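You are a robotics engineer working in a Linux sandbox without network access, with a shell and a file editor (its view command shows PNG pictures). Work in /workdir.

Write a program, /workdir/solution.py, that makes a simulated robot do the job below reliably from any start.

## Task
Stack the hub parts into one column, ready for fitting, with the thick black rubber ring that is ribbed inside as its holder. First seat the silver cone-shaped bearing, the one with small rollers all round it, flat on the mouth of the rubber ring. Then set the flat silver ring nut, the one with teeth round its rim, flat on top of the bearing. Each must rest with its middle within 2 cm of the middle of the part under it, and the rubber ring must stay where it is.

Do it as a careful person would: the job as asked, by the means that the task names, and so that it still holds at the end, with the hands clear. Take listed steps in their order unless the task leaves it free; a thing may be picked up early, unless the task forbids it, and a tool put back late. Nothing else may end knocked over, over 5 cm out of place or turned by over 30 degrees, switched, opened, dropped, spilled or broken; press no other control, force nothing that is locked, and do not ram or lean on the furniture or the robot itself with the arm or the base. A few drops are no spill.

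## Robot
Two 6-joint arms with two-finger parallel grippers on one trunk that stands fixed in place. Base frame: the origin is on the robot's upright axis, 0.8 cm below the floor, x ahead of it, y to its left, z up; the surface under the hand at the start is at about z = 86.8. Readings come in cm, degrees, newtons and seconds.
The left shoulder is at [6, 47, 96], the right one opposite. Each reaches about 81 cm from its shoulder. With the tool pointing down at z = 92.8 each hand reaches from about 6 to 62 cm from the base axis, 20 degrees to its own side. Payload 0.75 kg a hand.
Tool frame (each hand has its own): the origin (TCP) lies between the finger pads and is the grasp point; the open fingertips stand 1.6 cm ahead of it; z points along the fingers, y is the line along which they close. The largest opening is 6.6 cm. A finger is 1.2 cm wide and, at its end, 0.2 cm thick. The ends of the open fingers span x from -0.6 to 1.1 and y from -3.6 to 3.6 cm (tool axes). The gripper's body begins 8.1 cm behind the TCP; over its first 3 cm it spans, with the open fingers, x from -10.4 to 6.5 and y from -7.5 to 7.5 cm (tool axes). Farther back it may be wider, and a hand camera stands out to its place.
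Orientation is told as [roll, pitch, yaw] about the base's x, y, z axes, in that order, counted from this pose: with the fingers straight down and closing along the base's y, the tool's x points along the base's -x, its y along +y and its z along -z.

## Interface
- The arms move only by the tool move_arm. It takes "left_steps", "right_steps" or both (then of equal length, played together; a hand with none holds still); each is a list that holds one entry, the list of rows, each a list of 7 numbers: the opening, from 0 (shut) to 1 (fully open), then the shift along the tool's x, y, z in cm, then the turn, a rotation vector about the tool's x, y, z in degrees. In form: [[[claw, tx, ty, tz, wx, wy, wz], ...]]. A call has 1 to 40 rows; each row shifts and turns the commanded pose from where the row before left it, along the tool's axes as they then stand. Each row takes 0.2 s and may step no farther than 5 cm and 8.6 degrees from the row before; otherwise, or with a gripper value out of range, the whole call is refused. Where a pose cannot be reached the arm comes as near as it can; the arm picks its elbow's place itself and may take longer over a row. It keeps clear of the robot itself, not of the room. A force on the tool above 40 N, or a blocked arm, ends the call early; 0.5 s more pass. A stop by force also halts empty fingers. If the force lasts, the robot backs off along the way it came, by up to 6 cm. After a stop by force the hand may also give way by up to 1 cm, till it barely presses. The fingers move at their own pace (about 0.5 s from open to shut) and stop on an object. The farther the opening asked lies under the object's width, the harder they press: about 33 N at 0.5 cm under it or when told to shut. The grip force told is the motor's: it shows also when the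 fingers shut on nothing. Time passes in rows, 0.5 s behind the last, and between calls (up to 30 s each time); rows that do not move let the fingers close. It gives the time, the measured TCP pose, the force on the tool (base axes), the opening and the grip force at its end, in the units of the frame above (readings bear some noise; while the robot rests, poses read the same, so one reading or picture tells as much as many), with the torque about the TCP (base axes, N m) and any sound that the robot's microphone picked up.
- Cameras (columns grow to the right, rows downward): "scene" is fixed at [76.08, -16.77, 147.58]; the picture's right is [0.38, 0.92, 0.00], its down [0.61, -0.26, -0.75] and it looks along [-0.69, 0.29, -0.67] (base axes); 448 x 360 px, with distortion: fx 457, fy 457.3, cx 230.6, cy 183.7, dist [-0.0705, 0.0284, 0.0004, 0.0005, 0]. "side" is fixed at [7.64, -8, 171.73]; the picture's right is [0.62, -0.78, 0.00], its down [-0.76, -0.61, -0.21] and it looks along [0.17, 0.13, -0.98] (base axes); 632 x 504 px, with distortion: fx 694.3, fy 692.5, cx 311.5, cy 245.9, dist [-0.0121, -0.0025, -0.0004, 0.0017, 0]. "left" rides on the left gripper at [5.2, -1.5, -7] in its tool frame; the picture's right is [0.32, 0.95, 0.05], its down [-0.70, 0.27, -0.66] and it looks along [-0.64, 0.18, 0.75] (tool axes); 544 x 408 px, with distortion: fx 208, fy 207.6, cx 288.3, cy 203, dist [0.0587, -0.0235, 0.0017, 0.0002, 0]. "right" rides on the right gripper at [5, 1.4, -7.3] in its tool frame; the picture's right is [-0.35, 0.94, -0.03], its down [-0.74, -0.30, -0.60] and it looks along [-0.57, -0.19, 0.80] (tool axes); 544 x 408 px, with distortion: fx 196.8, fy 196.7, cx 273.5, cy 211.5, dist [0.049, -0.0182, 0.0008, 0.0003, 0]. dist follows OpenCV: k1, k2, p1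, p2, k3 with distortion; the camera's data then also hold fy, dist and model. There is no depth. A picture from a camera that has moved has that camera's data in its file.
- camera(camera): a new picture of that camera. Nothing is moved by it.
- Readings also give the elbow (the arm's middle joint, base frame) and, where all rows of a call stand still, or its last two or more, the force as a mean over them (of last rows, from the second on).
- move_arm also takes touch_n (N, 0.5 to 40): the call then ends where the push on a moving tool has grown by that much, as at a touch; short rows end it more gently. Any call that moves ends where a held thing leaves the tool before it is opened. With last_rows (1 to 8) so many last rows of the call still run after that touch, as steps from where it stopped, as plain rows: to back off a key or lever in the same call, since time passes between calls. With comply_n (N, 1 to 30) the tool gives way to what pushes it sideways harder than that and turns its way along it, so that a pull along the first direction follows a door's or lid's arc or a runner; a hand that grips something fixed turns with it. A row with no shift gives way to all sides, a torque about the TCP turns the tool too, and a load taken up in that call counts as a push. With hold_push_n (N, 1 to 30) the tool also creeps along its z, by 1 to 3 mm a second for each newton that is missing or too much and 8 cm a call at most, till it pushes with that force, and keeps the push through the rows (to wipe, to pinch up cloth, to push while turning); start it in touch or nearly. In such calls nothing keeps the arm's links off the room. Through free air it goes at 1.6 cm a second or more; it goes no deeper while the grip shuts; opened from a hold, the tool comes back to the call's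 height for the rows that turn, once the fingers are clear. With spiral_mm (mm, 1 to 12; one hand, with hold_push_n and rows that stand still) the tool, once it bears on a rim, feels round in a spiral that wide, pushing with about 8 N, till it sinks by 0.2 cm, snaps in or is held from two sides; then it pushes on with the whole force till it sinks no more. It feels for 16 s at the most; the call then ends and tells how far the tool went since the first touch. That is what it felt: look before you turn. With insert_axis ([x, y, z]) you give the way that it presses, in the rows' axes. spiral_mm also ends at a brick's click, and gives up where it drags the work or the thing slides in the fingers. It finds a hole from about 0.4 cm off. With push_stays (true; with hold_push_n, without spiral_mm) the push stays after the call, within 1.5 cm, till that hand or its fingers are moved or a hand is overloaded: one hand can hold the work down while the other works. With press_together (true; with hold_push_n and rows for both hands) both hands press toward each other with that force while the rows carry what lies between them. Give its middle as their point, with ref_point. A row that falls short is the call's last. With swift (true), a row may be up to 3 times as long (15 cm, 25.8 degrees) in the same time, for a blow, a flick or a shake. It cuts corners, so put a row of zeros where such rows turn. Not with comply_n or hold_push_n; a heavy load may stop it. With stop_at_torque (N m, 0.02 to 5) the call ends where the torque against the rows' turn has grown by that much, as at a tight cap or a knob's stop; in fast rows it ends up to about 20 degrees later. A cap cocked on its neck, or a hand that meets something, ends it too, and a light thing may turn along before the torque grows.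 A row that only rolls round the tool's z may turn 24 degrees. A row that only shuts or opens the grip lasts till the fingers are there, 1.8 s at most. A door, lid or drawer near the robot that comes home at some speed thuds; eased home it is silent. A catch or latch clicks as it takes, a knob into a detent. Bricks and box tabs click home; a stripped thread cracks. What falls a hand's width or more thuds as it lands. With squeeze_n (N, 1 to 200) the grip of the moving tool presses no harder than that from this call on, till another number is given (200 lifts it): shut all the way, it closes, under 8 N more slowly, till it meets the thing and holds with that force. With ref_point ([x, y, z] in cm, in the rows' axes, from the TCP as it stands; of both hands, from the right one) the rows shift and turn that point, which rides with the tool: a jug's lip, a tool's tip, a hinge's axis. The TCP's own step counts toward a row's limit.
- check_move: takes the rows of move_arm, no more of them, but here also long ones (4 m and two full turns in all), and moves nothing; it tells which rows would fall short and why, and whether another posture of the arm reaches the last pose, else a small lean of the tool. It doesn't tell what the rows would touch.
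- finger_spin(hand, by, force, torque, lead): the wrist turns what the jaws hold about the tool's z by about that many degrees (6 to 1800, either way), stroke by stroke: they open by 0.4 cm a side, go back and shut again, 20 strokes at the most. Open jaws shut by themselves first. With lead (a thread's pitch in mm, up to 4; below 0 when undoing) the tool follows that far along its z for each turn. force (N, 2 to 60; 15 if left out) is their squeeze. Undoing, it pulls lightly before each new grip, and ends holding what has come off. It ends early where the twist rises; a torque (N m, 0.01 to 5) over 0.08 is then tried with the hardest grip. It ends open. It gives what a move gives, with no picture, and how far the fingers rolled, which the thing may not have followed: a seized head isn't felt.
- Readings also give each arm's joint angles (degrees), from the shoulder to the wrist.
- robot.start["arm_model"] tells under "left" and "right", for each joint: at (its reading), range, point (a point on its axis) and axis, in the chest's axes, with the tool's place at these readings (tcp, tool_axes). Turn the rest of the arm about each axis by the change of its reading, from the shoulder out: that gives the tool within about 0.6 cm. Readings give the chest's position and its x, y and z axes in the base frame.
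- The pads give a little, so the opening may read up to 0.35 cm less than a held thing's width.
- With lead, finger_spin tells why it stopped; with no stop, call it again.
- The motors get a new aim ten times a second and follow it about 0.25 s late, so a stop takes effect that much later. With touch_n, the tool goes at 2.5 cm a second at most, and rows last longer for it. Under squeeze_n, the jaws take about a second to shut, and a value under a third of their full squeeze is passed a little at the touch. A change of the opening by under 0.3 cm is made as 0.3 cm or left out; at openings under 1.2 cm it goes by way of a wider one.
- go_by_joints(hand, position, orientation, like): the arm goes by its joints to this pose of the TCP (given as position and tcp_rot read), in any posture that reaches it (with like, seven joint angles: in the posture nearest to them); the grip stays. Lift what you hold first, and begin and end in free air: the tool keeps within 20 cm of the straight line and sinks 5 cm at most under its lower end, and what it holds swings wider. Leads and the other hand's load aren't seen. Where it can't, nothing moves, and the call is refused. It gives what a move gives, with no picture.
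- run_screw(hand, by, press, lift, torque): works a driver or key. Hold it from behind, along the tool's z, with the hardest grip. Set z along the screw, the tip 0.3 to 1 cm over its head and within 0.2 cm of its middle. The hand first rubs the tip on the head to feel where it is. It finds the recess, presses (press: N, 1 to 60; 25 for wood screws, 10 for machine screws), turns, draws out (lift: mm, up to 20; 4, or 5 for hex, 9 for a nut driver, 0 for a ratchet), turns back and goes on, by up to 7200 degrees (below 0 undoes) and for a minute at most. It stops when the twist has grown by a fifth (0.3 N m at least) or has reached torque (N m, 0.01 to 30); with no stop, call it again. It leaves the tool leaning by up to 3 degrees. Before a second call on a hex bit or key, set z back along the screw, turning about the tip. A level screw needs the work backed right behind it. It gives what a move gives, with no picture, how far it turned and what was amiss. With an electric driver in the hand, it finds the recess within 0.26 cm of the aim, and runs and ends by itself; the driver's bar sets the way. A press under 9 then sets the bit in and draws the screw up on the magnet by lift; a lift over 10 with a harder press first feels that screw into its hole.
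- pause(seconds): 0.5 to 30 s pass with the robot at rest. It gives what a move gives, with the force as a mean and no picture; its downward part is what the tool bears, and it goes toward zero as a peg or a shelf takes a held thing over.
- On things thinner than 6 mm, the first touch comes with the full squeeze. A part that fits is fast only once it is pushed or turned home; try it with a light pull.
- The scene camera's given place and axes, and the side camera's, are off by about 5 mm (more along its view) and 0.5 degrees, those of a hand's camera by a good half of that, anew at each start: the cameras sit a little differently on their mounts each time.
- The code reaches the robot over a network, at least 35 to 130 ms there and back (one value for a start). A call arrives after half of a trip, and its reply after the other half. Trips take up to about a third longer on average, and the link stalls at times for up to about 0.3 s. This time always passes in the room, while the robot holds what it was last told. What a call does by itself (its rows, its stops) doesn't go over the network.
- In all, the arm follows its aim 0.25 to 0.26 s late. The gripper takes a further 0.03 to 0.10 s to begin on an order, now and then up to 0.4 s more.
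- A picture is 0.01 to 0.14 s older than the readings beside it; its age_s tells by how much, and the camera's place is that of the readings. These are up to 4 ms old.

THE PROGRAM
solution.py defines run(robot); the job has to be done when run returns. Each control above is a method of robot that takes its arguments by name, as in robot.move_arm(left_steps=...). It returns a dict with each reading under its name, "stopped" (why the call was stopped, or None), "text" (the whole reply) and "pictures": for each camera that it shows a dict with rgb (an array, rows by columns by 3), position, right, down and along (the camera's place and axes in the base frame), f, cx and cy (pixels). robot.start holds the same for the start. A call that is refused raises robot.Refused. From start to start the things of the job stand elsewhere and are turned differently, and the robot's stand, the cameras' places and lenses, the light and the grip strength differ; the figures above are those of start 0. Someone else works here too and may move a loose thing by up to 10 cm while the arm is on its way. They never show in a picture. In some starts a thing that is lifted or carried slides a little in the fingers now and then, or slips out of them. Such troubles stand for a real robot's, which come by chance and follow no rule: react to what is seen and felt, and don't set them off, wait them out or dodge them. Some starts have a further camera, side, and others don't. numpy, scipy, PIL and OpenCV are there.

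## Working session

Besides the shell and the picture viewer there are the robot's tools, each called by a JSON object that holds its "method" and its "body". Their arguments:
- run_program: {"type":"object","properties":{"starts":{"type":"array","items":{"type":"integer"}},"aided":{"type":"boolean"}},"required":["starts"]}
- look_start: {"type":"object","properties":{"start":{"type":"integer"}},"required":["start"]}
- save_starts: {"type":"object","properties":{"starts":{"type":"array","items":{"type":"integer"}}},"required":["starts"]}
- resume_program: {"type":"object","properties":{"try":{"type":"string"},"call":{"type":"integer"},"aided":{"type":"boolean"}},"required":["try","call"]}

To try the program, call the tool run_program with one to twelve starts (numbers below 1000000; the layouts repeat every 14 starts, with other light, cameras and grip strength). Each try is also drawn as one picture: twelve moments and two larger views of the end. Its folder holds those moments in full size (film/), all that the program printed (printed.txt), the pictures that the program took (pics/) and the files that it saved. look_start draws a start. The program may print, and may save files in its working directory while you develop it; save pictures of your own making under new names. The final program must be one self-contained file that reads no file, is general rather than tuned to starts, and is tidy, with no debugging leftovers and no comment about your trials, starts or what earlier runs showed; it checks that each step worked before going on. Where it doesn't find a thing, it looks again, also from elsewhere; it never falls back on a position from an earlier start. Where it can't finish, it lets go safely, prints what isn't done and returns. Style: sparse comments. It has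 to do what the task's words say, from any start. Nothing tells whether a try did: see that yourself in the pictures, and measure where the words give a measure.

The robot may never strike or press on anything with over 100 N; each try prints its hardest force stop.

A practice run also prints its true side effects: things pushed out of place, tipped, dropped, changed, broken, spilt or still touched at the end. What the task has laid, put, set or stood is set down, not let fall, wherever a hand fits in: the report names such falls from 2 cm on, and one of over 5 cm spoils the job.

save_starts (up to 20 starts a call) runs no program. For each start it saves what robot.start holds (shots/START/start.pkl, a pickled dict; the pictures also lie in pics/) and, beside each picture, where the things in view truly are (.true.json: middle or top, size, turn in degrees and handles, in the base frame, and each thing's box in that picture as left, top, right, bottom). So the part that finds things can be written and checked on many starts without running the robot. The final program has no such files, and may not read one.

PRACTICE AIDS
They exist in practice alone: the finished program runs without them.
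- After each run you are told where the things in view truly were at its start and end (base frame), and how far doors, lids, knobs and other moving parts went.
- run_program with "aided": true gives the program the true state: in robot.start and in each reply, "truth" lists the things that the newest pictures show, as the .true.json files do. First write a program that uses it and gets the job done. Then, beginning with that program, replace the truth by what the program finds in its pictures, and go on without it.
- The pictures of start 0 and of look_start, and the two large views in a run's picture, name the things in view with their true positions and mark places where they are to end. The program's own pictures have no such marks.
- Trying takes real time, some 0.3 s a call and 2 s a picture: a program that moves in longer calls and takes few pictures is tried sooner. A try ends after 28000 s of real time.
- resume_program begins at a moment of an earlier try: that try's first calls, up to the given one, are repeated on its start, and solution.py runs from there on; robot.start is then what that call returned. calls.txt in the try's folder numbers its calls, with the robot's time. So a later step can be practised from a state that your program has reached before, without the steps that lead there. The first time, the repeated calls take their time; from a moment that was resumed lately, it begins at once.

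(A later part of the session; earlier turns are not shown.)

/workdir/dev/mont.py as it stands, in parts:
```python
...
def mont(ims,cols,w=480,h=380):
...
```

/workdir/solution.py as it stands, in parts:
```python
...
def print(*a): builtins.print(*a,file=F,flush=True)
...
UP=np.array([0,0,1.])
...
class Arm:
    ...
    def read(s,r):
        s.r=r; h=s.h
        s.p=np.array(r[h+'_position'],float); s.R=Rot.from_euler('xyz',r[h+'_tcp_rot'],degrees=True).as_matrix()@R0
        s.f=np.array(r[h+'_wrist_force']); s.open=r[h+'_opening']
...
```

```bash
cd /workdir; f(){ sed -E "s/\('ribbe[^)]*\),? ?//; s/ +/ /g; s/\[ /[/g; s/^(left|right) at \[[^]]*\] err//" $1 | cut -c1-150; }; f runs/005_start9/out.txt; grep LEAN runs/005*/out.txt
```

```text
 [0.49 0.05 -0.42] [0.3 -0.1 -0.31] f [13.36 0.61 4.1 ] op 6.59 
 cam park right [('taper', [46.6, 18.4, 86.1], 0), ('tooth', [48.1, -15.2, 86.0], 0)]
LEAN left 14
 [0.2 -0.17 -0.91] [0. 1.5 -0.04] f [21.26 -0.31 5.3 ] op 6.59 
 cam down16 left [('taper', [46.6, 18.4, 86.1], 0), ('tooth', [48.1, -15.2, 86.0], 0)]
 [0.16 -0.13 0.94] [-0.19 -0.9 -0.19] f [3.6 -0.77 7.6 ] op 6.59 
 cam down9 left [('taper', [46.6, 18.4, 86.1], 0), ('tooth', [48.1, -15.2, 86.0], 0)]
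 [0.05 -0.15 0.91] [-0.19 -0.8 -0.19] f [4.13 0.22 7.4 ] op 6.59 
 cam down5 left [('taper', [46.6, 18.4, 86.1], 0), ('tooth', [48.1, -15.2, 86.0], 0)]
 [0.05 -0.11 0.21] [-0.19 -0.3 -0.09] f [3.77 -1.01 6.5 ] op 6.59 
 cam down3 left [('taper', [46.6, 18.4, 86.1], 0), ('tooth', [48.1, -15.2, 86.0], 0)]
 [0.13 -0.01 0.01] [-0.19 -0.2 0.01] f [4.19 -1.09 6.5 ] op 6.59 
 cam down2 left [('taper', [46.6, 18.4, 86.1], 0), ('tooth', [48.1, -15.2, 86.0], 0)]
 [0.04 0.1 0.04] [0.1 -0.1 -0.11] f [4.46 -0.77 6.8 ] op 6.59 
 [0.01 0.11 0.02] [-0. 0.1 0.36] f [2.18 0.56 6.2 ] 5.78 op 6.59 
 [-0.03 0.12 0.01] [-0. 0.2 0.36] f [4.85 0.24 7.2 ] 6.6 op 6.59 
 [-0.01 0.1 0.07] [-0. 0.3 0.36] f [1.86 -0.04 7.2 ] 7.22 op 6.59 
 [0. 0.09 0.26] [-0. 0.2 0.36] f [5.35 1.44 13.1 ] 11.92 op 6.59 
 [0.02 0.09 0.45] [0.1 0.2 0.19] f [3.9 0.54 15.7 ] 16.24 op 6.59 
 cam touch left [('taper', [46.6, 18.4, 86.1], 0), ('tooth', [48.1, -15.2, 86.0], 0)]
 [0.11 -0.22 0.37] [-0. -0.1 -0.04] f [3.14 -1.33 9.7 ] 10.95 op 4.4 
 cam shut left [('taper', [46.4, 17.9, 86.2], 1), ('tooth', [48.1, -15.2, 86.0], 0)]
 [-0.56 -0.06 -2.65] [0.1 3.3 0.08] f [-2.88 -1.29 -10.6 ] op 4.32 
 cam lift left [('taper', [46.1, 18.5, 89.8], 4), ('tooth', [48.1, -15.2, 86.0], 0)]
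 [-0.37 0.23 -0.7 ] [0.09 1.1 0.7 ] f [-36.41 0.04 -6.8 ] op 4.32 
 cam over left [('taper', [44.3, -2.1, 91.2], 3), ('tooth', [48.1, -15.2, 86.0], 0)]
 [-0.12 0.23 -0.06] [0.19 0.7 0.32] f [-18.73 0.56 -5.5 ] op 0.0 stopped in row 1 (left hand): the held thing left the tool; the commanded pose is now
 cam over2.0 left [('taper', [44.7, -2.3, 88.9], 3), ('tooth', [48.1, -15.2, 86.0], 0)]
 [0.3 0.14 0.49] [0.29 0.7 0.34] f [-33.05 0.66 -5.9 ] op 0.0 stopped in row 1 (left hand): the held thing left the tool; the commanded pose is now th
 cam over1.3 left [('taper', [44.7, -2.3, 88.9], 3), ('tooth', [48.1, -15.2, 86.0], 0)]
 [0.28 0.1 -0.1 ] [-0. 0. 0.37] f [35.72 0.28 8.3 ] op 0.0 
 cam over0.7 left [('taper', [44.6, -2.3, 89.0], 10), ('tooth', [48.1, -15.2, 86.0], 0)]
 [0.01 -0.02 -0.13] [-0.1 -0.1 -0.05] f [28.31 0.22 7.9 ] 7.56 op 0.0 
 [0.04 -0.01 0.02] [-0.1 -0.3 -0.05] f [31.25 0.07 8.5 ] 8.69 op 0.0 
 [0.11 -0.03 0.22] [-0.1 -0.6 -0.05] f [33.05 -0.08 9.5 ] 9.72 op 0.0 
 [0.13 -0.02 0.41] [-0.1 -0.8 -0.05] f [33.06 1.06 12. ] 11.18 op 0.0 
 cam set left [('taper', [44.4, -2.1, 89.4], 29), ('tooth', [48.1, -15.2, 86.0], 0)]
 [-0.05 -0.11 0.58] [-0. -0.6 -0.23] f [-17.8 0.03 -3.6 ] 4.48 op 0.24 
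 cam open left [('taper', [44.2, -2.0, 89.3], 24), ('tooth', [48.1, -15.2, 86.0], 0)]
 [-0.31 -0.06 -2.31] [0.02 2.6 -0.43] f [24.63 0.07 -2.4 ] op 0.24 
 cam up5 left [('taper', [43.4, -0.9, 91.4], 21), ('tooth', [48.1, -15.2, 86.0], 0)]
 [2.55 -0.09 -7.88] [0.01 1.6 -0.43] f [-17.74 0.11 -0.7 ] op 0.27 stopped in row 2 (left hand): the force on the tool passed its limit at 40 N (the r
 cam up12 left [('taper', [43.6, -0.9, 89.0], 6), ('tooth', [48.1, -15.2, 86.0], 0)]
 [3.12 -1.4 -7.93] [0.01 1.6 -0.49] f [15.88 -0.69 0.5 ] op 6.59 
 cam park left [('taper', [43.6, -0.9, 89.0], 6), ('tooth', [48.1, -15.2, 86.0], 0)]
 cam done scene [('taper', [43.6, -0.9, 89.0], 6), ('tooth', [48.1, -15.2, 86.0], 0)]
 cam done side [('taper', [43.6, -0.9, 89.0], 6), ('tooth', [48.1, -15.2, 86.0], 0)]
LEAN right 7
 [0.1 -0.23 -0.52] [0.3 0.2 -0.63] f [-21.52 0.21 -8.7 ] op 6.59 
 cam down16 right [('taper', [43.6, -0.9, 89.0], 6), ('tooth', [48.1, -15.2, 86.0], 0)]
 [0.37 -0.15 0.25] [0.2 -0.3 -0.44] f [4.58 -0.08 7.1 ] op 6.59 
 cam down9 right [('taper', [43.6, -0.9, 89.0], 6), ('tooth', [48.1, -15.2, 86.0], 0)]
 [0.11 -0.16 -0.41] [0.2 0.7 -0.54] f [-22.28 1.04 -2.2 ] op 6.59 
 cam down5 right [('taper', [43.6, -0.9, 89.0], 6), ('tooth', [48.1, -15.2, 86.0], 0)]
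 [0.53 -0.13 0.5 ] [0.3 -0.9 -0.23] f [5.14 0. 6.7 ] op 6.59 
 cam down3 right [('taper', [43.6, -0.9, 89.0], 6), ('tooth', [48.1, -15.2, 86.0], 0)]
 [0.14 -0.09 0.1 ] [-0.1 -0.3 0.02] f [5.68 -0.78 5.9 ] op 6.59 
 cam down2 right [('taper', [43.6, -0.9, 89.0], 6), ('tooth', [48.1, -15.2, 86.0], 0)]
 [0. 0.01 0.11] [-0.1 -0.3 0.12] f [4.72 -0.06 6.3 ] op 6.59 
 [-0.12 0.02 -0.33] [-0.1 0.4 0.12] f [-10.06 -0.05 1.5 ] 2.05 op 6.59 
 [-0.07 0.03 -0.15] [-0.1 0.3 0.12] f [1.64 -0.99 5.3 ] 5.19 op 6.59 
 [-0.06 0.1 -0.1 ] [-0.1 0.1 0.12] f [5.46 -0.74 6.4 ] 6.46 op 6.59 
 [0. 0.08 -0.02] [-0.1 0.1 0.12] f [5.92 -1.46 9.1 ] 9.17 op 6.59 
 [0. 0.08 0.18] [-0.1 0.1 0.12] f [5.4 -0.32 10.5 ] 10.77 op 6.59 
 [0.02 0.08 0.37] [-0.1 -0. 0.32] f [8.4 0.17 14.4 ] 14.32 op 6.59 
 cam touch right [('taper', [43.6, -0.9, 89.0], 6), ('tooth', [48.1, -15.2, 86.0], 0)]
 [0.09 0.9 0.32] [0.5 -0.3 0.7] f [0.87 2.98 10.7 ] 12.56 op 4.13 
 cam shut right [('taper', [43.6, -0.9, 89.0], 6), ('tooth', [47.7, -14.6, 86.1], 0)]
 [-0.6 0.09 -3.06] [0.1 3.3 0.14] f [-2.08 1.07 -10.5 ] op 4.13 
 cam lift right [('taper', [43.6, -0.9, 89.0], 6), ('tooth', [47.7, -15.8, 91.0], 3)]
 [-0.16 -0.15 -0.9 ] [-0.1 0.9 -0.17] f [-35.54 -0.13 -8.4 ] op 4.13 
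 cam over right [('taper', [43.6, -0.9, 89.0], 6), ('tooth', [44.6, -2.6, 92.9], 1)]
 [0.02 -0.18 -1.1 ] [-0.2 1.2 -0.18] f [17.37 -0.15 5.6 ] op 4.13 
 cam over2.0 right [('taper', [43.6, -0.9, 89.0], 6), ('tooth', [44.7, -2.5, 91.2], 1)]
 [-0.09 -0.18 -1.25] [-0.09 1.4 0.13] f [32.09 0.17 5.6 ] op 4.13 
 cam over1.3 right [('taper', [43.6, -0.9, 88.9], 1), ('tooth', [44.5, -2.3, 90.3], 1)]
 [-0.08 -0.11 -0.67] [0. 0.6 0.04] f [36.58 -0.36 4.7 ] op 4.13 
 cam over0.7 right [('taper', [43.6, -0.9, 88.9], 0), ('tooth', [44.4, -2.3, 90.3], 1)]
 [-0.07 0.14 -0.44] [0.1 0.3 0.15] f [30.48 -0.43 2. ] 2.09 op 4.13 
 [-0.06 0.14 -0.25] [0.1 0.1 0.15] f [37.11 -0.07 5.1 ] 4.48 op 4.13 
 [-0.04 0.14 -0.06] [0.1 -0.1 0.15] f [35.9 -0.96 5. ] 5.26 op 4.13 
 [0.03 0.12 0.17] [0.1 -0.2 0.15] f [34.09 -0.52 6.2 ] 5.85 op 4.13 
 [0.02 0.12 0.35] [0.1 -0.4 0.05] f [34.58 -0.63 6.6 ] 6.22 op 4.13 
 cam set right [('taper', [43.6, -0.9, 88.9], 0), ('tooth', [44.3, -2.0, 90.3], 1)]
 [0.02 0.16 0.36] [0.1 -0.4 0.05] f [18.32 0.16 0.9 ] 2.08 op 6.59 
 cam open right [('taper', [43.6, -0.9, 89.0], 6), ('tooth', [44.6, -3.0, 89.7], 28)]
 [-0.06 0.4 -0.9 ] [0.1 0.8 0.15] f [-3.78 -0.18 -9.7 ] op 6.59 
 cam up5 right [('taper', [43.6, -0.9, 89.0], 6), ('tooth', [44.6, -3.0, 89.7], 28)]
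 [0.39 0.43 -0.52] [0.1 0.4 0.25] f [-4.92 -0.22 -9.9 ] op 6.59 
 cam up12 right [('taper', [43.6, -0.9, 89.0], 6), ('tooth', [44.6, -3.0, 89.7], 28)]
 [0.28 0.72 1.51] [0.9 -1.5 0.21] f [12.08 1.41 5.1 ] op 6.59 
 cam park right [('taper', [43.6, -0.9, 89.0], 6), ('tooth', [44.6, -3.0, 89.7], 28)]
 cam done scene [('taper', [43.6, -0.9, 89.0], 6), ('tooth', [44.6, -3.0, 89.7], 28)]
 cam done side [('taper', [43.6, -0.9, 89.0], 6), ('tooth', [44.6, -3.0, 89.7], 28)]
runs/005_start12/out.txt:LEAN left 0
runs/005_start12/out.txt:LEAN right 15
runs/005_start3/out.txt:LEAN left 0
runs/005_start3/out.txt:LEAN right 14
runs/005_start8/out.txt:LEAN left 0
runs/005_start8/out.txt:LEAN right 29
runs/005_start9/out.txt:LEAN left 14
runs/005_start9/out.txt:LEAN right 7
```

```bash
cd /workdir; f(){ sed -E "s/\('(ribbe|taper)[^)]*\),? ?//g; s/ +/ /g; s/\[ /[/g; s/^(left|right) at \[[^]]*\] err//" $1 | cut -c1-170; }; f runs/005_start8/out.txt | grep -A9 -B4 "touch right"; grep -h -o "stopped.*" runs/005*/out.txt | sort | uniq
cat > dev/v0.py <<'E'
import numpy as np, cv2
from scipy.ndimage import map_coordinates
from scipy.spatial.transform import Rotation as Rot
from scipy.optimize import least_squares
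class View:
    def __init__(s,pic):
        s.pos=np.array(pic['position'],float)
        u,_,v=np.linalg.svd(np.array([pic['right'],pic['down'],pic['along']],float)); s.axes=u@v
        s.f=np.array([pic['f'],pic.get('fy',pic['f'])]); s.c=np.array([pic['cx'],pic['cy']])
        K=np.array([[s.f[0],0,s.c[0]],[0,s.f[1],s.c[1]],[0,0,1]])
        h,w=pic['rgb'].shape[:2]
        mx,my=cv2.initUndistortRectifyMap(K,np.array(pic.get('dist',np.zeros(5)),float),None,K,(w,h),cv2.CV_32FC1)
        s.rgb=cv2.remap(pic['rgb'],mx,my,cv2.INTER_CUBIC,borderMode=cv2.BORDER_REPLICATE)
        s.grey=cv2.GaussianBlur(s.rgb.astype(np.float32).mean(2),(0,0),0.6)
    def project(s,P):
        q=(P-s.pos)@s.axes.T
        return q[...,:2]/np.maximum(q[...,2:],1e-3)*s.f+s.c
    def ray(s,uv):
        q=(np.asarray(uv,float)-s.c)/s.f
        d=np.concatenate([q,np.ones(q.shape[:-1]+(1,))],-1)@s.axes
        return d/np.linalg.norm(d,axis=-1,keepdims=True)
def crop(v,P,r=3.2,n=500):
    uv=v.project(np.array(P,float)); q=(P-v.pos)@v.axes[2]; rp=r*v.f[0]/q
    s=n/(2*rp); M=np.array([[s,0,n/2-s*uv[0]],[0,s,n/2-s*uv[1]]])
    return cv2.warpAffine(v.rgb,M,(n,n),flags=cv2.INTER_CUBIC), lambda x:x@M[:,:2].T+M[:,2]
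E
cat > dev/t1.py <<'E'
import sys,pickle; sys.path.insert(0,'dev')
from v0 import *; from mont import mont
ims=[]
for st in (3,8,9,12):
    for e in pickle.load(open(f'runs/005_start{st}/log.pkl','rb')):
        if e['tag'] in ('touch','shut'):
            v=View(e['pic']); im,f=crop(v,e['p']+e['R']@[0,0,1.3],4.5,400)
            for sy in (-1,1):
                for x in (-0.6,0,0.6):
                    for z in (1.6,0):
                        u=f(v.project(e['p']+e['R']@[x,sy*e['open']/2,z])); cv2.circle(im,tuple(np.round(u).astype(int)),2,(255,0,0) if z else (0,255,0),-1)
            ims.append((im,f"{st} {e['tag']} {e['h']}"))
cv2.imwrite('dev/p.png',mont(ims,4,400,400)[...,::-1])
E
python3 dev/t1.py
```

```text
 [-0.01 -0.03 -0.04] [-0.17 0.3 -0.21] f [2.93 -1.83 4.9 ] 5.83 op 6.59 
 [-0.02 -0.06 0.09] [-0.17 0.1 -0.21] f [2.77 -1.55 10. ] 9.28 op 6.59 
 [-0.01 -0.05 0.28] [-0.17 0. -0.21] f [0.48 -1.11 14.6 ] 14.47 op 6.56 
 [-0.01 -0.06 0.47] [-0.09 -0.3 0.04] f [-1. -1.26 17.1 ] 16.48 op 6.56 
 cam touch right [('tooth', [44.3, -12.5, 86.6], 0)]
 [0.12 0.35 0.47] [0.35 -0.7 0.28] f [-4.33 0.27 2.7 ] 12.21 op 0.0 stopped in row 3 (right hand): the held thing left the tool; the commanded pose is now the measured on
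 cam shut right [('tooth', [47.3, -10.1, 86.6], 0)]
 [-0.27 0.26 -0.99] [0.35 0.8 0.28] f [-1.19 1.07 -9.1 ] op 0.0 
 cam lift right [('tooth', [47.3, -10.1, 86.6], 0)]
 [-0.26 -0.16 1.29] [-0.44 -0.9 -0.29] f [-30.15 0.32 -6.3 ] op 0.0 
 cam over right [('tooth', [47.3, -10.1, 86.6], 0)]
 [-0.3 -0.21 1.46] [-0.78 -0.8 -0.28] f [-25.32 0.32 -6.4 ] -4.76 op 6.59 
 cam open right [('tooth', [47.3, -10.1, 86.6], 0)]
 [-0.21 0.09 0.81] [-0.61 -0.8 0.01] f [-22.9 -0.24 -7.3 ] op 6.59 
stopped in row 1 (left hand): the held thing left the tool; the commanded pose is now the measured one
stopped in row 1 (right hand): the force on the tool passed its limit at 40 N (the readings are from after the stop); the commanded pose is now the measured one
stopped in row 2 (left hand): the force on the tool passed its limit at 40 N (the readings are from after the stop); the commanded pose is now the measured one
stopped in row 3 (right hand): the held thing left the tool; the commanded pose is now the measured one
```

View /workdir/dev/p.png

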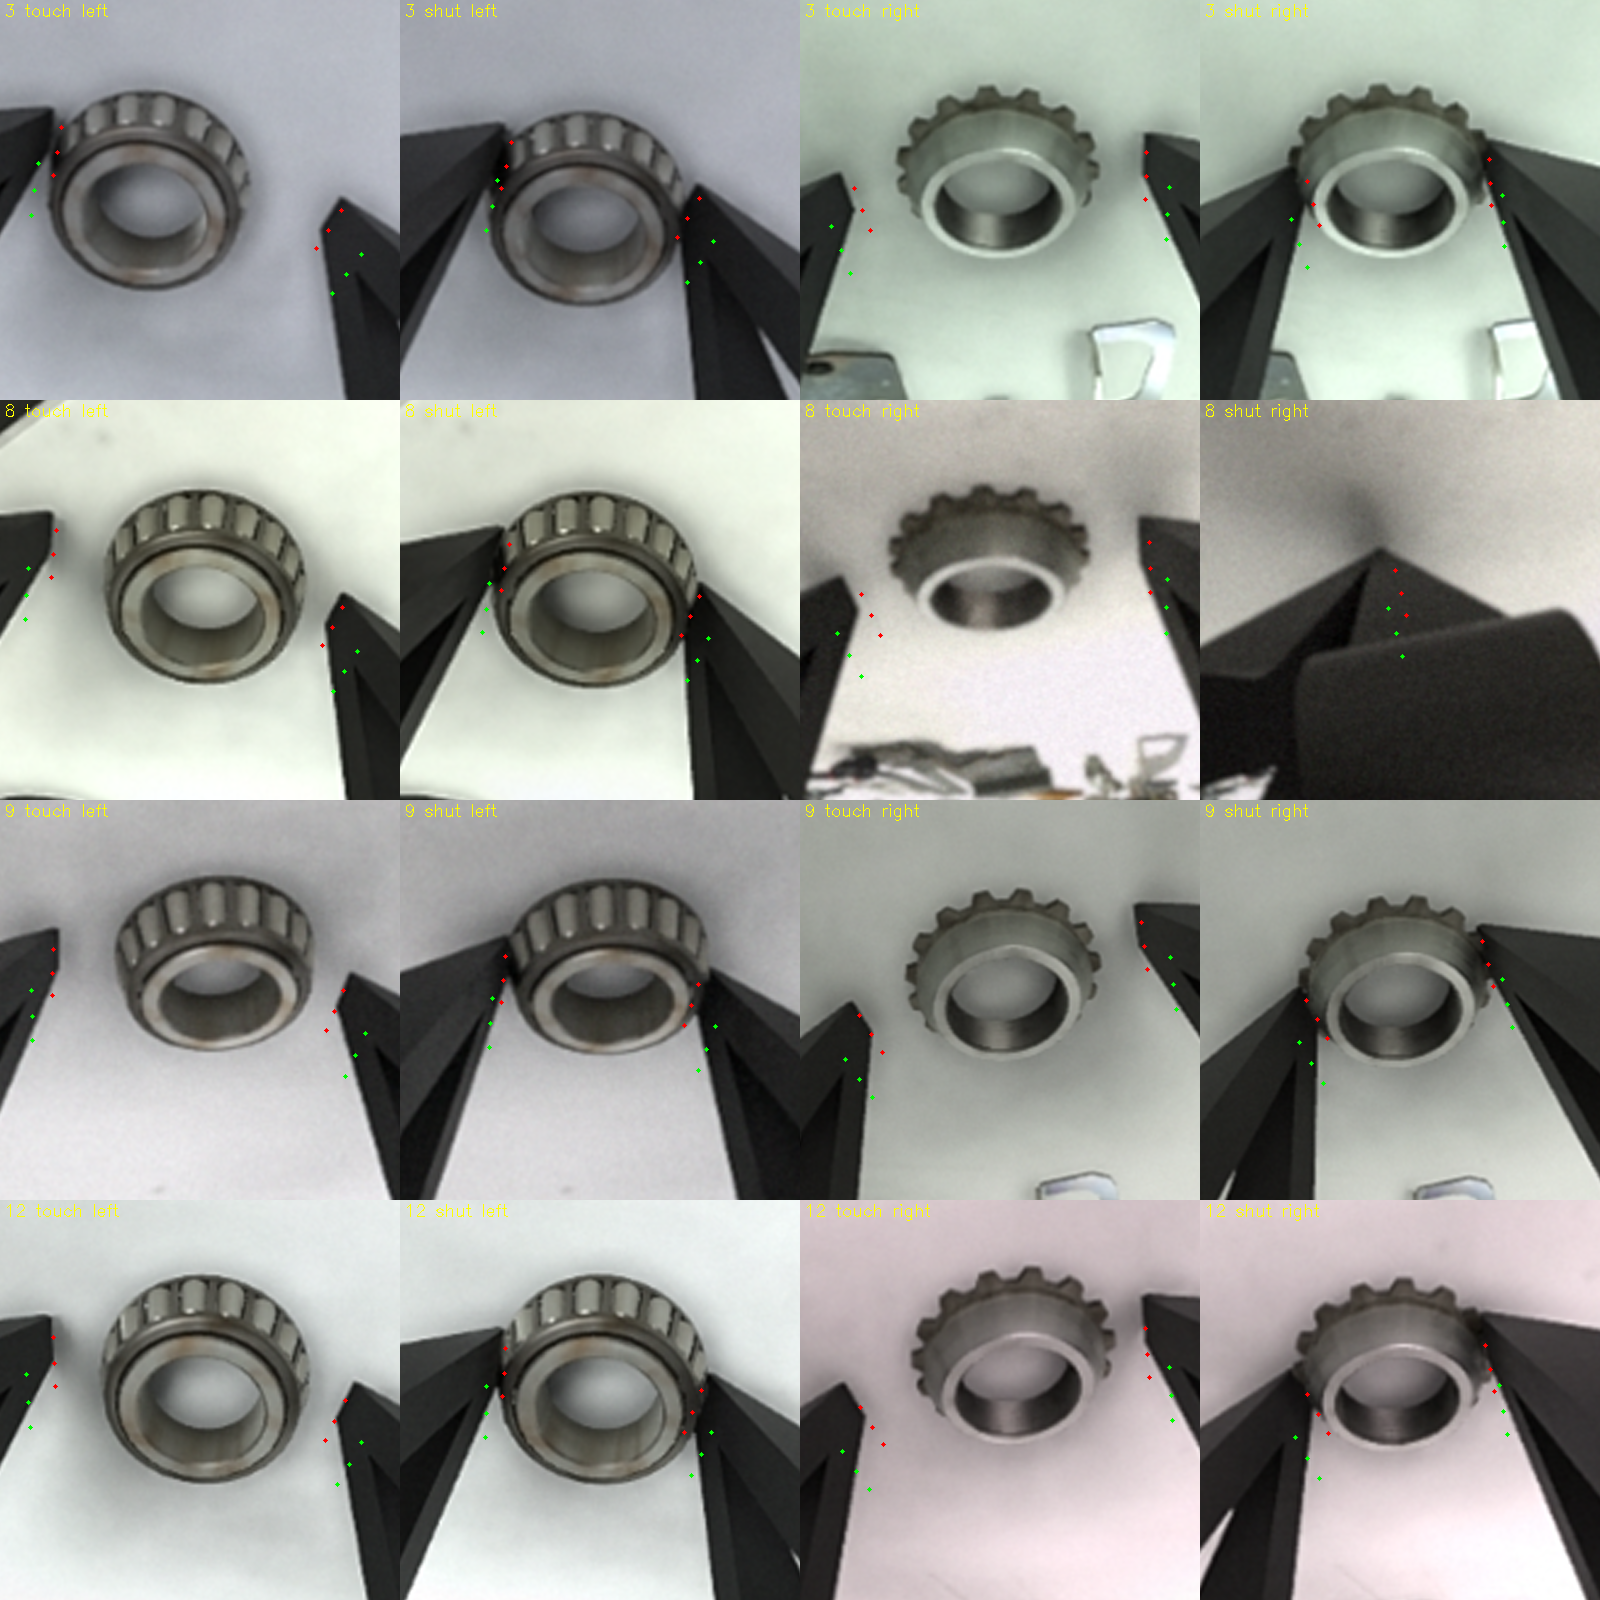

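```bash
cd /workdir; cat >> dev/v0.py <<'E'
R0=np.diag([-1.,1,-1]); UP=np.array([0,0,1.])
def unit(v): return v/np.maximum(np.linalg.norm(v,axis=-1,keepdims=True),1e-9)
def find_edges(v,uv,nrm,reach,signed):
    t=np.arange(-np.ceil(reach)-1,np.ceil(reach)+1.01,0.5)
    q=uv[:,None]+t[:,None]*nrm[:,None]
    I=map_coordinates(v.grey,[q[...,1],q[...,0]],order=1,mode='nearest')
    g=(I[:,2:]-I[:,:-2]); g=np.where(np.asarray(signed)[...,None],g,abs(g)); t=t[1:-1]
    k=1+np.argmax((g*np.exp(-0.5*(t/reach)**2))[:,1:-1],1); i=np.arange(len(k))
    a,b,c=g[i,k-1],g[i,k],g[i,k+1]
    off=t[k]+0.5*np.clip(0.5*(a-c)/np.minimum(a-2*b+c,-1e-6),-1,1)
    return off,b/(I.max(1)+5)
E
cat > dev/fing.py <<'E'
import sys,pickle; sys.path.insert(0,'dev')
from v0 import *; from mont import mont
np.set_printoptions(precision=3,suppress=True,linewidth=150)
V=[]
for i in range(40):
    s=pickle.load(open(f'shots/{i}/start.pkl','rb'))
    for h in ('left','right'):
        v=View(s['pictures'][h]); R=Rot.from_euler('xyz',s[h+'_tcp_rot'],degrees=True).as_matrix()@R0
        v.pos=R.T@(v.pos-s[h+'_position']); v.axes=v.axes@R; v.name=f'{i}{h}'; V.append(v)
# shape: xB,xC, dxA,dyA, yB2, dxD,dyD, yin, ztip
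sh=np.array([1.05,0.0,0.15,0.45,0.15,-0.25,0.0,3.3,1.6])
def pts(sh):
    xB,xC,dxA,dyA,yB,dxD,dyD,y,z=sh
    P=[];T=[];S=[]
    for sy in (1,-1):
        m=np.array([1,sy,1])
        for a,b,n in (([xB+2.5*dxA,y+yB+2.5*dyA,z-2.5],[xB,y+yB,z],10),([xB,y,z],[xC,y,z],6),([xC,y,z],[xC+2.5*dxD,y+2.5*dyD,z-2.5],10)):
            a,b=np.array(a)*m,np.array(b)*m
            P.append(a+np.linspace(.15,.85,n)[:,None]*(b-a)); T.append(np.tile(unit(b-a)*sy,(n,1)))
    return np.vstack(P),np.vstack(T)
def proj(v,P,e): return v.project((P-v.pos-e[:3])@Rot.from_rotvec(np.radians(e[3:])).as_matrix()+v.pos)
E=np.zeros((len(V),6))
from scipy.sparse import lil_matrix
for reach in (12,8,4,2,2):
    P,T=pts(sh); obs=[]
    for v,e in zip(V,E):
        uv=proj(v,P,e); t=unit(proj(v,P+0.01*T,e)-uv); n=np.c_[-t[:,1],t[:,0]]
        off,st=find_edges(v,uv,n,reach,True); obs.append((uv+off[:,None]*n,n,st>0.12))
    def res(x):
        P,_=pts(x[:9]); r=[(x[7:9]-[3.3,1.6])/0.003]
        for v,e,(q,n,w) in zip(V,x[9:].reshape(-1,6),obs):
            r+=[((proj(v,P,e)-q)*n).sum(1)*w/0.3,e/0.3]
        return np.concatenate(r)
    m=len(P)+6; S=lil_matrix((2+m*len(V),9+6*len(V))); S[:,:9]=1
    for i in range(len(V)): S[2+i*m:2+(i+1)*m,9+6*i:15+6*i]=1
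    o=least_squares(res,np.r_[sh,E.ravel()],jac_sparsity=S,loss='soft_l1',max_nfev=40,x_scale='jac')
    sh,E=o.x[:9],o.x[9:].reshape(-1,6); print(reach,sh,np.median(abs(o.fun))*.3,np.mean([w.mean() for _,_,w in obs]))
print(E[::2].mean(0),E[1::2].mean(0),E.std(0),abs(E).max(0))
ims=[]
for v,e in list(zip(V,E))[:4]:
    im,f=crop(v,np.array([0.5,0,1.]),6.5,700)
    for u in f(proj(v,pts(sh)[0],e)): cv2.circle(im,tuple(np.round(u).astype(int)),1,(255,0,0),-1)
    ims.append((im[150:600],v.name))
cv2.imwrite('dev/p.png',mont(ims,2,700,450)[...,::-1])
E
time python3 dev/fing.py
```

```text
12 [ 0.973  0.039  0.211  0.414  0.281 -0.347  0.087  3.298  1.601] 0.10660052855584445 0.9776442307692307
8 [ 0.979  0.022  0.212  0.405  0.24  -0.345  0.091  3.298  1.6  ] 0.09095328289245672 0.9814903846153846
4 [ 0.984  0.016  0.209  0.415  0.204 -0.342  0.09   3.298  1.601] 0.07873081703949915 0.9747596153846153
2 [ 0.982  0.015  0.209  0.415  0.207 -0.342  0.09   3.298  1.601] 0.07486730361162726 0.9677884615384615
2 [ 0.982  0.015  0.209  0.415  0.207 -0.342  0.09   3.298  1.601] 0.07229300045640481 0.967548076923077
[ 0.01  -0.072 -0.184  0.022  0.087 -0.316] [ 0.001  0.106 -0.089 -0.066 -0.048  0.063] [0.238 0.225 0.369 0.238 0.293 0.848] [0.751 1.196 2.014 1.532 1.929 6.655]
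real	0m6.668s
user	0m6.770s
sys	0m0.263s
```

View /workdir/dev/p.png

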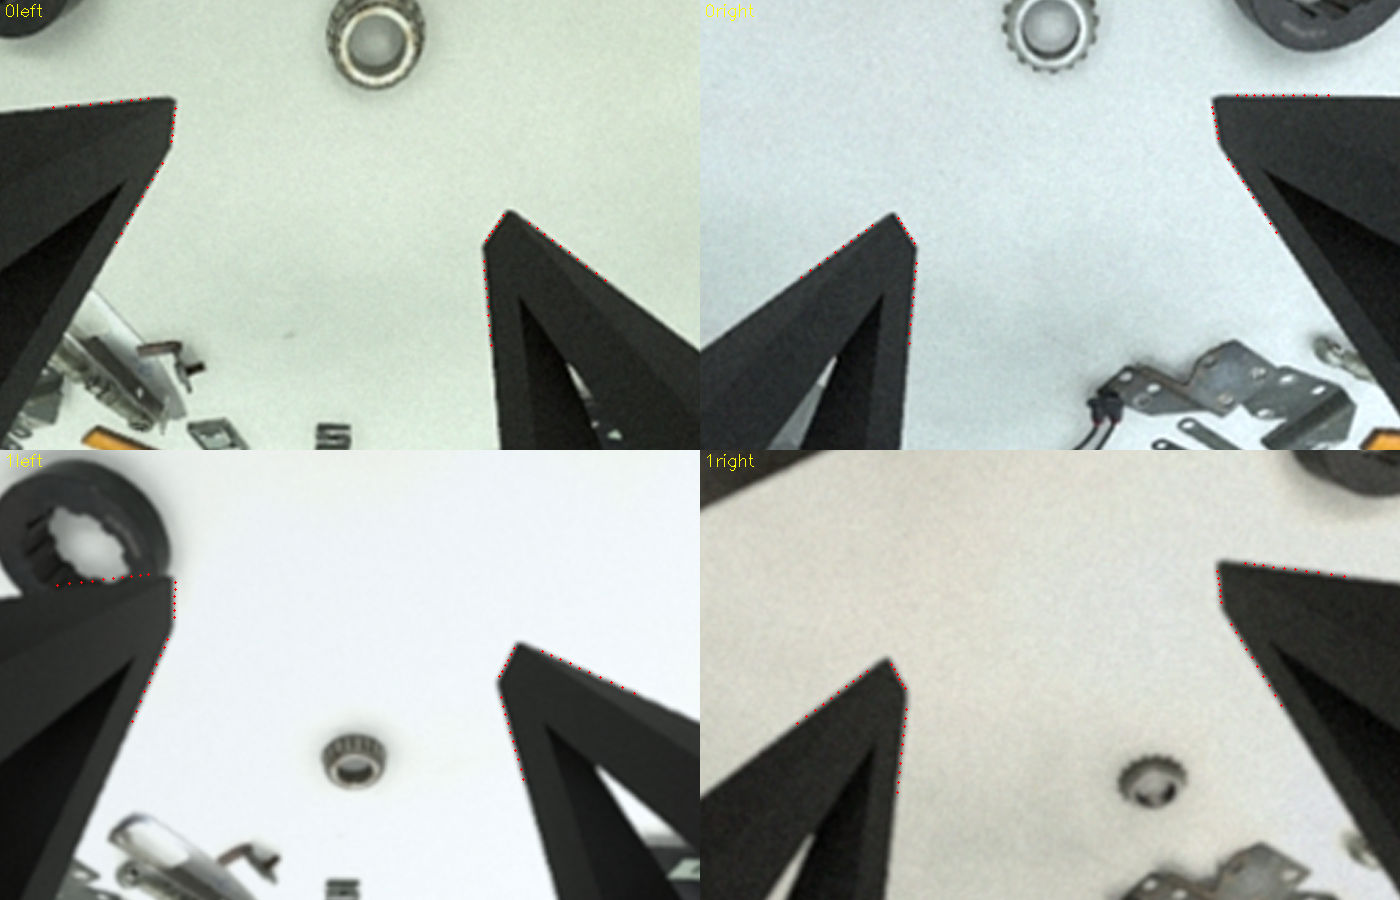

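```bash
cd /workdir; cat > dev/shape.py <<'E'
import sys,pickle,glob; sys.path.insert(0,'dev')
from v0 import *; from mont import mont
from scipy.sparse import lil_matrix
np.set_printoptions(precision=2,suppress=True,linewidth=150)
# circles: (r,z,type) type: o outer, t teeth, g gaps, b bore
SH={'ring':dict(name='ribbed rubber ring',c=[(3.55,0,'o'),(3.55,2.8,'o'),(2.0,2.8,'b'),(2.0,0,'b')],fix=[0,1,2]),
'bearing':dict(name='taper roller bearing',c=[(2.25,.2,'o'),(1.9,1.25,'o'),(1.6,1.48,'o'),(1.25,1.48,'b'),(1.25,0,'b')],fix=[0,5,7]),
'nut':dict(name='toothed ring nut',c=[(1.95,0,'g'),(1.95,.3,'g'),(1.5,1.13,'o'),(1.2,1.13,'b'),(1.2,0,'b'),(2.2,0,'t'),(2.2,.25,'t')],fix=[10,12,5,7])}
def blocked(P,d,prof,bore,ahead):
    z=np.linspace(0,prof[-1,1],9); ro=np.interp(z,prof[:,1],prof[:,0])
    t=(z-P[:,2:])/d[:,2:]; rho=np.linalg.norm(P[:,None,:2]+t[...,None]*d[:,None,:2],axis=2)
    on=t>-1e-6 if ahead else t<1e-6
    return (on&(rho>bore+.03)).any(1)&(on&(rho<ro-.03)).any(1)
def samples(C,eye,ph):
    prof=np.array([c[:2] for c in C if c[2] in 'og']); bore=max(c[0] for c in C if c[2]=='b')
    seg=np.diff(prof,axis=0); N=np.vstack([[0,-1],unit(np.c_[seg[:,1],-seg[:,0]]),[0,1]])
    out=[]
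    for i,(r,z,k) in enumerate(C):
        a=np.arange(48)*np.pi/24 if k in 'ob' else (np.arange(16)+(k=='g')/2)*np.pi/8+ph
        e=np.c_[np.cos(a),np.sin(a),0*a]; P=r*e+z*UP; d=unit(eye-P); dr=(d*e).sum(1)
        if k=='b': ok=(dr<-.03) if z<.5 else np.ones(len(a),bool); sg=np.full(len(a),z<.5)
        elif k=='t': ok=(dr>0) if z<.12 else (dr<=0); sg=ok
        else:
            lo,hi=(N[j,0]*dr+N[j,1]*d[:,2]>0 for j in (i,i+1)); ok=lo!=hi; sg=ok&(i<len(prof)-1)
            if i==len(prof)-1 and r<3: ok=ok|hi
        ok=ok&~blocked(P,d,prof,bore,True)
        out+=[(i,x,-1 if k=='b' else 1,s or C[0][0]>3) for x,s in zip(a[ok],sg[ok])]
    return [np.array(x) for x in zip(*out)]
def world(sh,x,i,a):
    r,z=sh.reshape(-1,2)[i].T
    return x[:3]+np.c_[r*np.cos(a),r*np.sin(a),z]@Rot.from_rotvec([*np.radians(x[3:5]),0]).as_matrix().T
def measure(v,kind,sh,x,ph,reach):
    C=[(*a,c[2]) for a,c in zip(sh.reshape(-1,2),SH[kind]['c'])]
    eye=(v.pos-x[:3])@Rot.from_rotvec([*np.radians(x[3:5]),0]).as_matrix()
    i,a,side,sg=samples(C,eye,ph)
    uv=v.project(world(sh,x,i,a)); t=unit(v.project(world(sh,x,i,a+.01))-uv); n=np.c_[-t[:,1],t[:,0]]*side[:,None]
    off,st=find_edges(v,uv,n,reach,sg)
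    return i,a,uv+off[:,None]*n,n,np.clip(st/.1,0,1),off
if __name__=='__main__':
  ims=[]
  for kind,h in (('bearing','left'),('nut','right')):
    V=[];X=[]
    for st in (3,8,9,12):
        for e in pickle.load(open(f'runs/005_start{st}/log.pkl','rb')):
            if e['h']==h and e['tag'] in ('down16','down9','down5','down3','down2','touch'):
                v=View(e['pic']); t=e['truth'][SH[kind]['name']]; b=t['box']; d=v.ray([(b[0]+b[2])/2,(b[1]+b[3])/2])
                p=v.pos+d*np.linalg.norm(t['centre']-v.pos)-UP*t['size'][2]*.4; v.name=f"{st} {e['tag']}"; v.true=np.array([*t['centre'][:2],t['foot_top_z'][0]]); v.tcp=e['p']
                V.append(v); X.append([*p,0,0])
    X=np.array(X); sh0=np.array([c[:2] for c in SH[kind]['c']]).ravel(); sh=sh0.copy(); m=len(sh)
    sig=np.full(m,.1); sig[SH[kind]['fix']]=.0002
    for it,rc in enumerate((.25,.2,.15,.1,.1,.08,.08)):
        obs=[]
        for v,x in zip(V,X):
            reach=max(1.2,rc*v.f[0]/np.linalg.norm(v.pos-x[:3]))
            M=[measure(v,kind,sh,x,ph,reach) for ph in (np.arange(12)*np.pi/96 if kind=='nut' else [0])]
            obs.append(max(M,key=lambda o:(o[4]*np.exp(-(o[5]/reach*1.5)**2)).mean()))
        def res(y):
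            return np.concatenate([(y[:m]-sh0)/(sig if it>1 else .0002)]+[((v.project(world(y[:m],x,o[0],o[1]))-o[2])*o[3]).sum(1)*o[4]/.3 for v,x,o in zip(V,y[m:].reshape(-1,5),obs)])
        S=lil_matrix((m+sum(len(o[0]) for o in obs),m+5*len(V))); S[:,:m]=1; k=m
        for j,o in enumerate(obs): S[k:k+len(o[0]),m+5*j:m+5*j+5]=1; k+=len(o[0])
        o=least_squares(res,np.r_[sh,X.ravel()],jac_sparsity=S,loss='soft_l1',max_nfev=30,x_scale='jac'); sh,X=o.x[:m],o.x[m:].reshape(-1,5)
    print(kind,sh.reshape(-1,2).round(3).tolist(),np.median(abs(o.fun))*.3)
    for j,(v,x,o) in enumerate(zip(V,X,obs)):
        D=Rot.from_rotvec([*np.radians(x[3:5]),0]).as_matrix()
        print(v.name,'tilt',x[3:],'pos err',x[:3]-v.true,'corrected',v.tcp+D.T@(x[:3]-v.tcp)-v.true)
        if j%6==2:
            im,f=crop(v,x[:3]+UP*.6,2.8,400)
            for u in f(v.project(world(sh,x,o[0],o[1]))): cv2.circle(im,tuple(np.round(u).astype(int)),1,(255,0,0),-1)
            ims.append((im,v.name))
  cv2.imwrite('dev/p.png',mont(ims,4,400,400)[...,::-1])
E
time python3 dev/shape.py
```

```text
Traceback (most recent call last):
  File "/workdir/dev/shape.py", line 46, in <module>
    v=View(e['pic']); t=e['truth'][SH[kind]['name']]; b=t['box']; d=v.ray([(b[0]+b[2])/2,(b[1]+b[3])/2])
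                                                        ~^^^^^^^
KeyError: 'box'

real	0m0.644s
user	0m0.574s
sys	0m0.105s
```

View /workdir/dev/p.png

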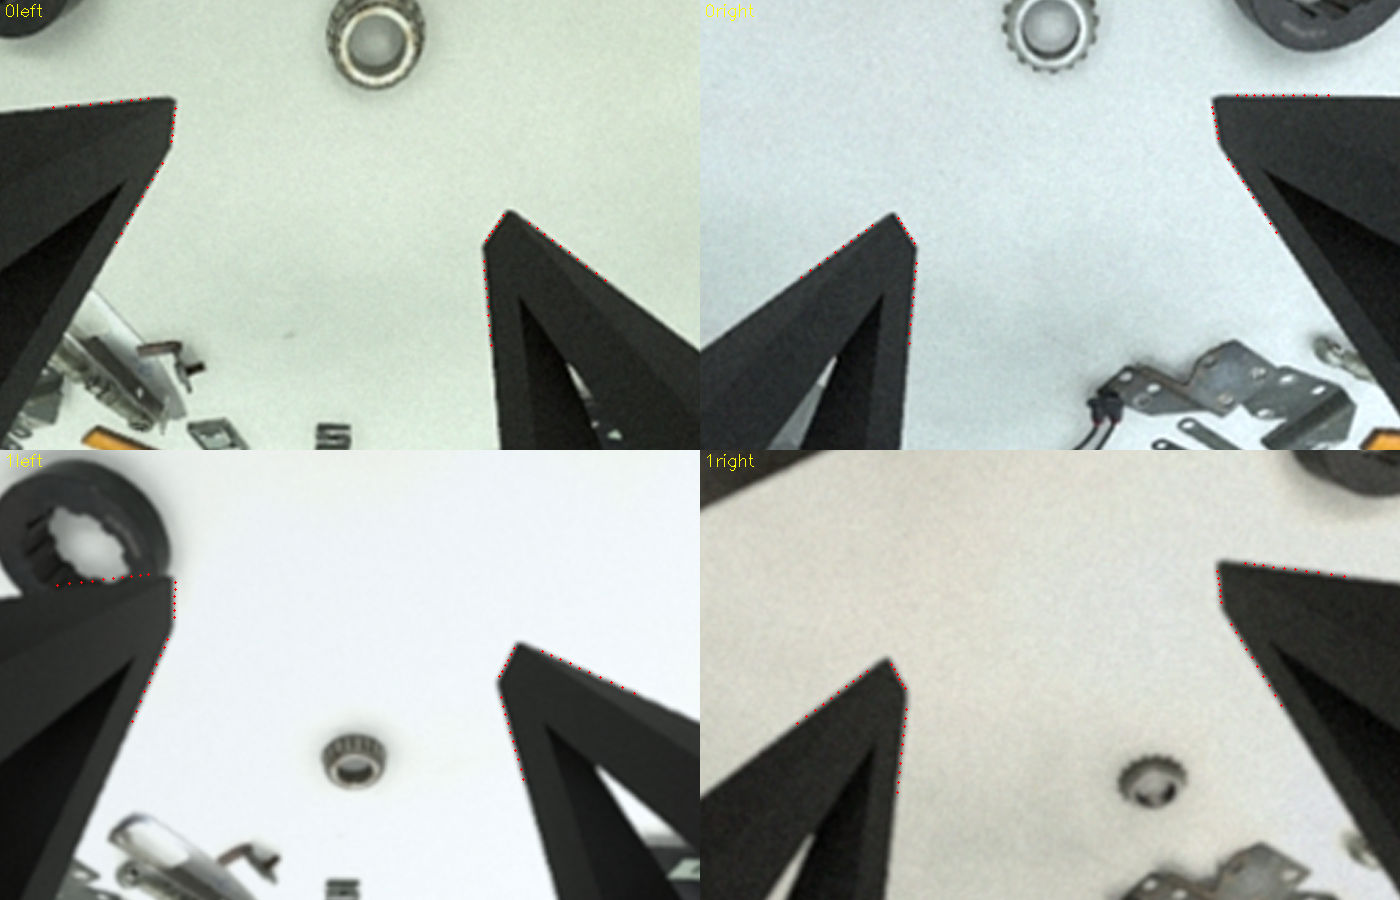

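```bash
cd /workdir; python3 - <<'E'
s=open('dev/shape.py').read()
s=s.replace("; b=t['box']; d=v.ray([(b[0]+b[2])/2,(b[1]+b[3])/2])","")
s=s.replace("p=v.pos+d*np.linalg.norm(t['centre']-v.pos)-UP*t['size'][2]*.4;","p=coarse(v,kind,np.array([*t['centre'][:2],t['foot_top_z'][0]]));")
s=s.replace("if __name__","""def coarse(v,kind,p):
    C=SH[kind]['c']; sh=np.array([c[:2] for c in C]).ravel(); i,a,side,sg=samples(C,v.pos-p,0); x=np.r_[p,0,0]
    P=world(sh,x,i,a)[sg]; e=(np.c_[np.cos(a),np.sin(a),0*a]*side[:,None])[sg]*.2
    g=np.arange(-2.5,2.5,.1); G=np.array([[a,b,0] for a in g for b in g])[:,None]
    L=[map_coordinates(v.grey,v.project(P+G+s*e)[...,::-1].transpose(2,0,1),order=1,mode='nearest') for s in (1,-1)]
    return p+G[np.argmax(np.tanh(np.log((L[0]+5)/(L[1]+5))/.2).mean(1)),0]
if __name__""")
open('dev/shape.py','w').write(s)
E
time python3 dev/shape.py
```

```text
bearing [[2.25, 0.171], [1.931, 1.332], [1.594, 1.48], [1.294, 1.48], [1.201, 0.178]] 0.14713519781518097
3 down16 tilt [-2.61 -3.17] pos err [ 0.29 -1.48  0.5 ] corrected [-0.7  -0.67  0.14]
3 down9 tilt [-2.29 -2.97] pos err [-0.02 -1.27  0.28] corrected [-0.59 -0.83  0.15]
3 down5 tilt [-2.02 -3.11] pos err [-0.23 -1.15  0.08] corrected [-0.62 -0.9   0.07]
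3 down3 tilt [-2.38 -3.31] pos err [-0.35 -1.07  0.06] corrected [-0.63 -0.87  0.06]
3 down2 tilt [-2.42 -3.35] pos err [-0.42 -1.05  0.01] corrected [-0.63 -0.9  -0.  ]
3 touch tilt [-2.62 -3.59] pos err [-0.5  -0.99 -0.06] corrected [-0.6  -0.92 -0.06]
8 down16 tilt [0.5  0.14] pos err [-0.34  0.38  0.17] corrected [-0.3   0.23  0.2 ]
8 down9 tilt [ 1.06 -0.11] pos err [-0.18  0.3   0.01] corrected [-0.2   0.09  0.02]
8 down5 tilt [0.74 0.14] pos err [-0.12  0.27 -0.01] corrected [-0.1   0.18 -0.02]
8 down3 tilt [ 0.36 -0.06] pos err [-0.14  0.24 -0.1 ] corrected [-0.14  0.21 -0.1 ]
8 down2 tilt [ 0.61 -0.01] pos err [-0.16  0.19 -0.11] corrected [-0.16  0.15 -0.11]
8 touch tilt [ 0.93 -0.11] pos err [-0.09  0.2  -0.12] corrected [-0.09  0.17 -0.12]
9 down16 tilt [-3.22  3.77] pos err [-1.21 -0.15  0.15] corrected [-0.13  0.77  0.23]
9 down9 tilt [-2.99  3.35] pos err [-0.89 -0.02  0.04] corrected [-0.22  0.58  0.06]
9 down5 tilt [-3.42  3.  ] pos err [-0.64  0.17 -0.02] corrected [-0.25  0.62 -0.01]
9 down3 tilt [-3.37  2.82] pos err [-0.44  0.34 -0.09] corrected [-0.2   0.63 -0.07]
9 down2 tilt [-3.27  2.81] pos err [-0.35  0.41 -0.13] corrected [-0.17  0.62 -0.11]
9 touch tilt [-3.    2.67] pos err [-0.2   0.52 -0.16] corrected [-0.1   0.64 -0.14]
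12 down16 tilt [ 1.11 -0.72] pos err [0.16 0.75 0.37] corrected [-0.05  0.42  0.36]
12 down9 tilt [ 0.45 -0.89] pos err [-0.04  0.43  0.24] corrected [-0.21  0.34  0.23]
12 down5 tilt [ 0.37 -1.09] pos err [-0.13  0.25  0.13] corrected [-0.27  0.2   0.13]
12 down3 tilt [ 0.42 -1.07] pos err [-0.18  0.21  0.1 ] corrected [-0.27  0.18  0.1 ]
12 down2 tilt [ 0.27 -1.25] pos err [-0.21  0.19  0.08] corrected [-0.29  0.17  0.08]
12 touch tilt [ 0.45 -1.25] pos err [-0.23  0.18  0.04] corrected [-0.26  0.17  0.04]
nut [[2.204, -0.078], [2.157, 0.01], [1.314, 1.13], [1.314, 1.13], [1.22, 0.056], [2.2, 0.156], [2.2, 0.156]] 0.24803351864692497
3 down16 tilt [ 5.83 -7.43] pos err [-0.54 -0.13  0.89] corrected [-2.8  -1.9   0.42]
3 down9 tilt [ 1.5  -0.64] pos err [-0.29 -0.06  0.21] corrected [-0.41 -0.34  0.17]
3 down5 tilt [ 1.92 -0.92] pos err [-0.26 -0.08  0.18] corrected [-0.37 -0.31  0.18]
3 down3 tilt [ 1.52 -0.41] pos err [-0.32 -0.17  0.24] corrected [-0.35 -0.27  0.25]
3 down2 tilt [ 4.89 -3.21] pos err [-0.41 -0.25  0.25] corrected [-0.49 -0.38  0.26]
3 touch tilt [ 3.42 -6.23] pos err [-0.4  -0.28  0.26] corrected [-0.57 -0.38  0.31]
8 down16 tilt [ 6.69 -5.76] pos err [-0.19 -0.32  0.35] corrected [-1.97 -2.39 -0.22]
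8 down9 tilt [ 5.41 -5.47] pos err [-0.22 -0.38  0.25] corrected [-1.29 -1.43  0.13]
8 down5 tilt [ 3.29 -6.5 ] pos err [-0.24 -0.41  0.19] corrected [-1.01 -0.8   0.22]
8 down3 tilt [ 2.61 -6.72] pos err [-0.24 -0.41  0.06] corrected [-0.8  -0.63  0.09]
8 down2 tilt [ 3.05 -6.08] pos err [-0.18 -0.38 -0.  ] corrected [-0.57 -0.57  0.01]
8 touch tilt [ 1.65 -4.36] pos err [-0.2 -0.4 -0. ] corrected [-0.36 -0.45 -0.01]
9 down16 tilt [ 8.5  -6.68] pos err [-0.2   0.59  0.44] corrected [-2.18 -1.93 -0.14]
9 down9 tilt [ 5.21 -7.13] pos err [-0.24  0.37  0.27] corrected [-1.56 -0.6   0.19]
9 down5 tilt [ 3.13 -1.68] pos err [-0.11  0.36 -0.12] corrected [-0.3   0.01 -0.12]
9 down3 tilt [ 2.35 -1.55] pos err [-0.12  0.29 -0.08] corrected [-0.26  0.08 -0.07]
9 down2 tilt [ 2.39 -0.88] pos err [-0.16  0.24 -0.09] corrected [-0.21  0.08 -0.1 ]
9 touch tilt [ 3.04 -6.83] pos err [-0.31  0.08  0.01] corrected [-0.51 -0.01  0.05]
12 down16 tilt [ 6.52 -8.06] pos err [-0.05  0.18  0.73] corrected [-2.49 -1.79  0.05]
12 down9 tilt [ 5.92 -6.19] pos err [-0.32  0.18  0.56] corrected [-1.49 -0.94  0.4 ]
12 down5 tilt [ 5.54 -6.09] pos err [-0.39  0.19  0.34] corrected [-1.1  -0.46  0.37]
12 down3 tilt [ 1.46 -2.61] pos err [-0.38  0.28  0.12] corrected [-0.61  0.15  0.14]
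12 down2 tilt [ 1.46 -2.64] pos err [-0.4   0.26  0.12] corrected [-0.57  0.17  0.13]
12 touch tilt [ 2.81 -8.07] pos err [-0.6   0.21  0.16] corrected [-0.85  0.12  0.24]
real	0m10.254s
user	0m9.739s
sys	0m0.492s
```

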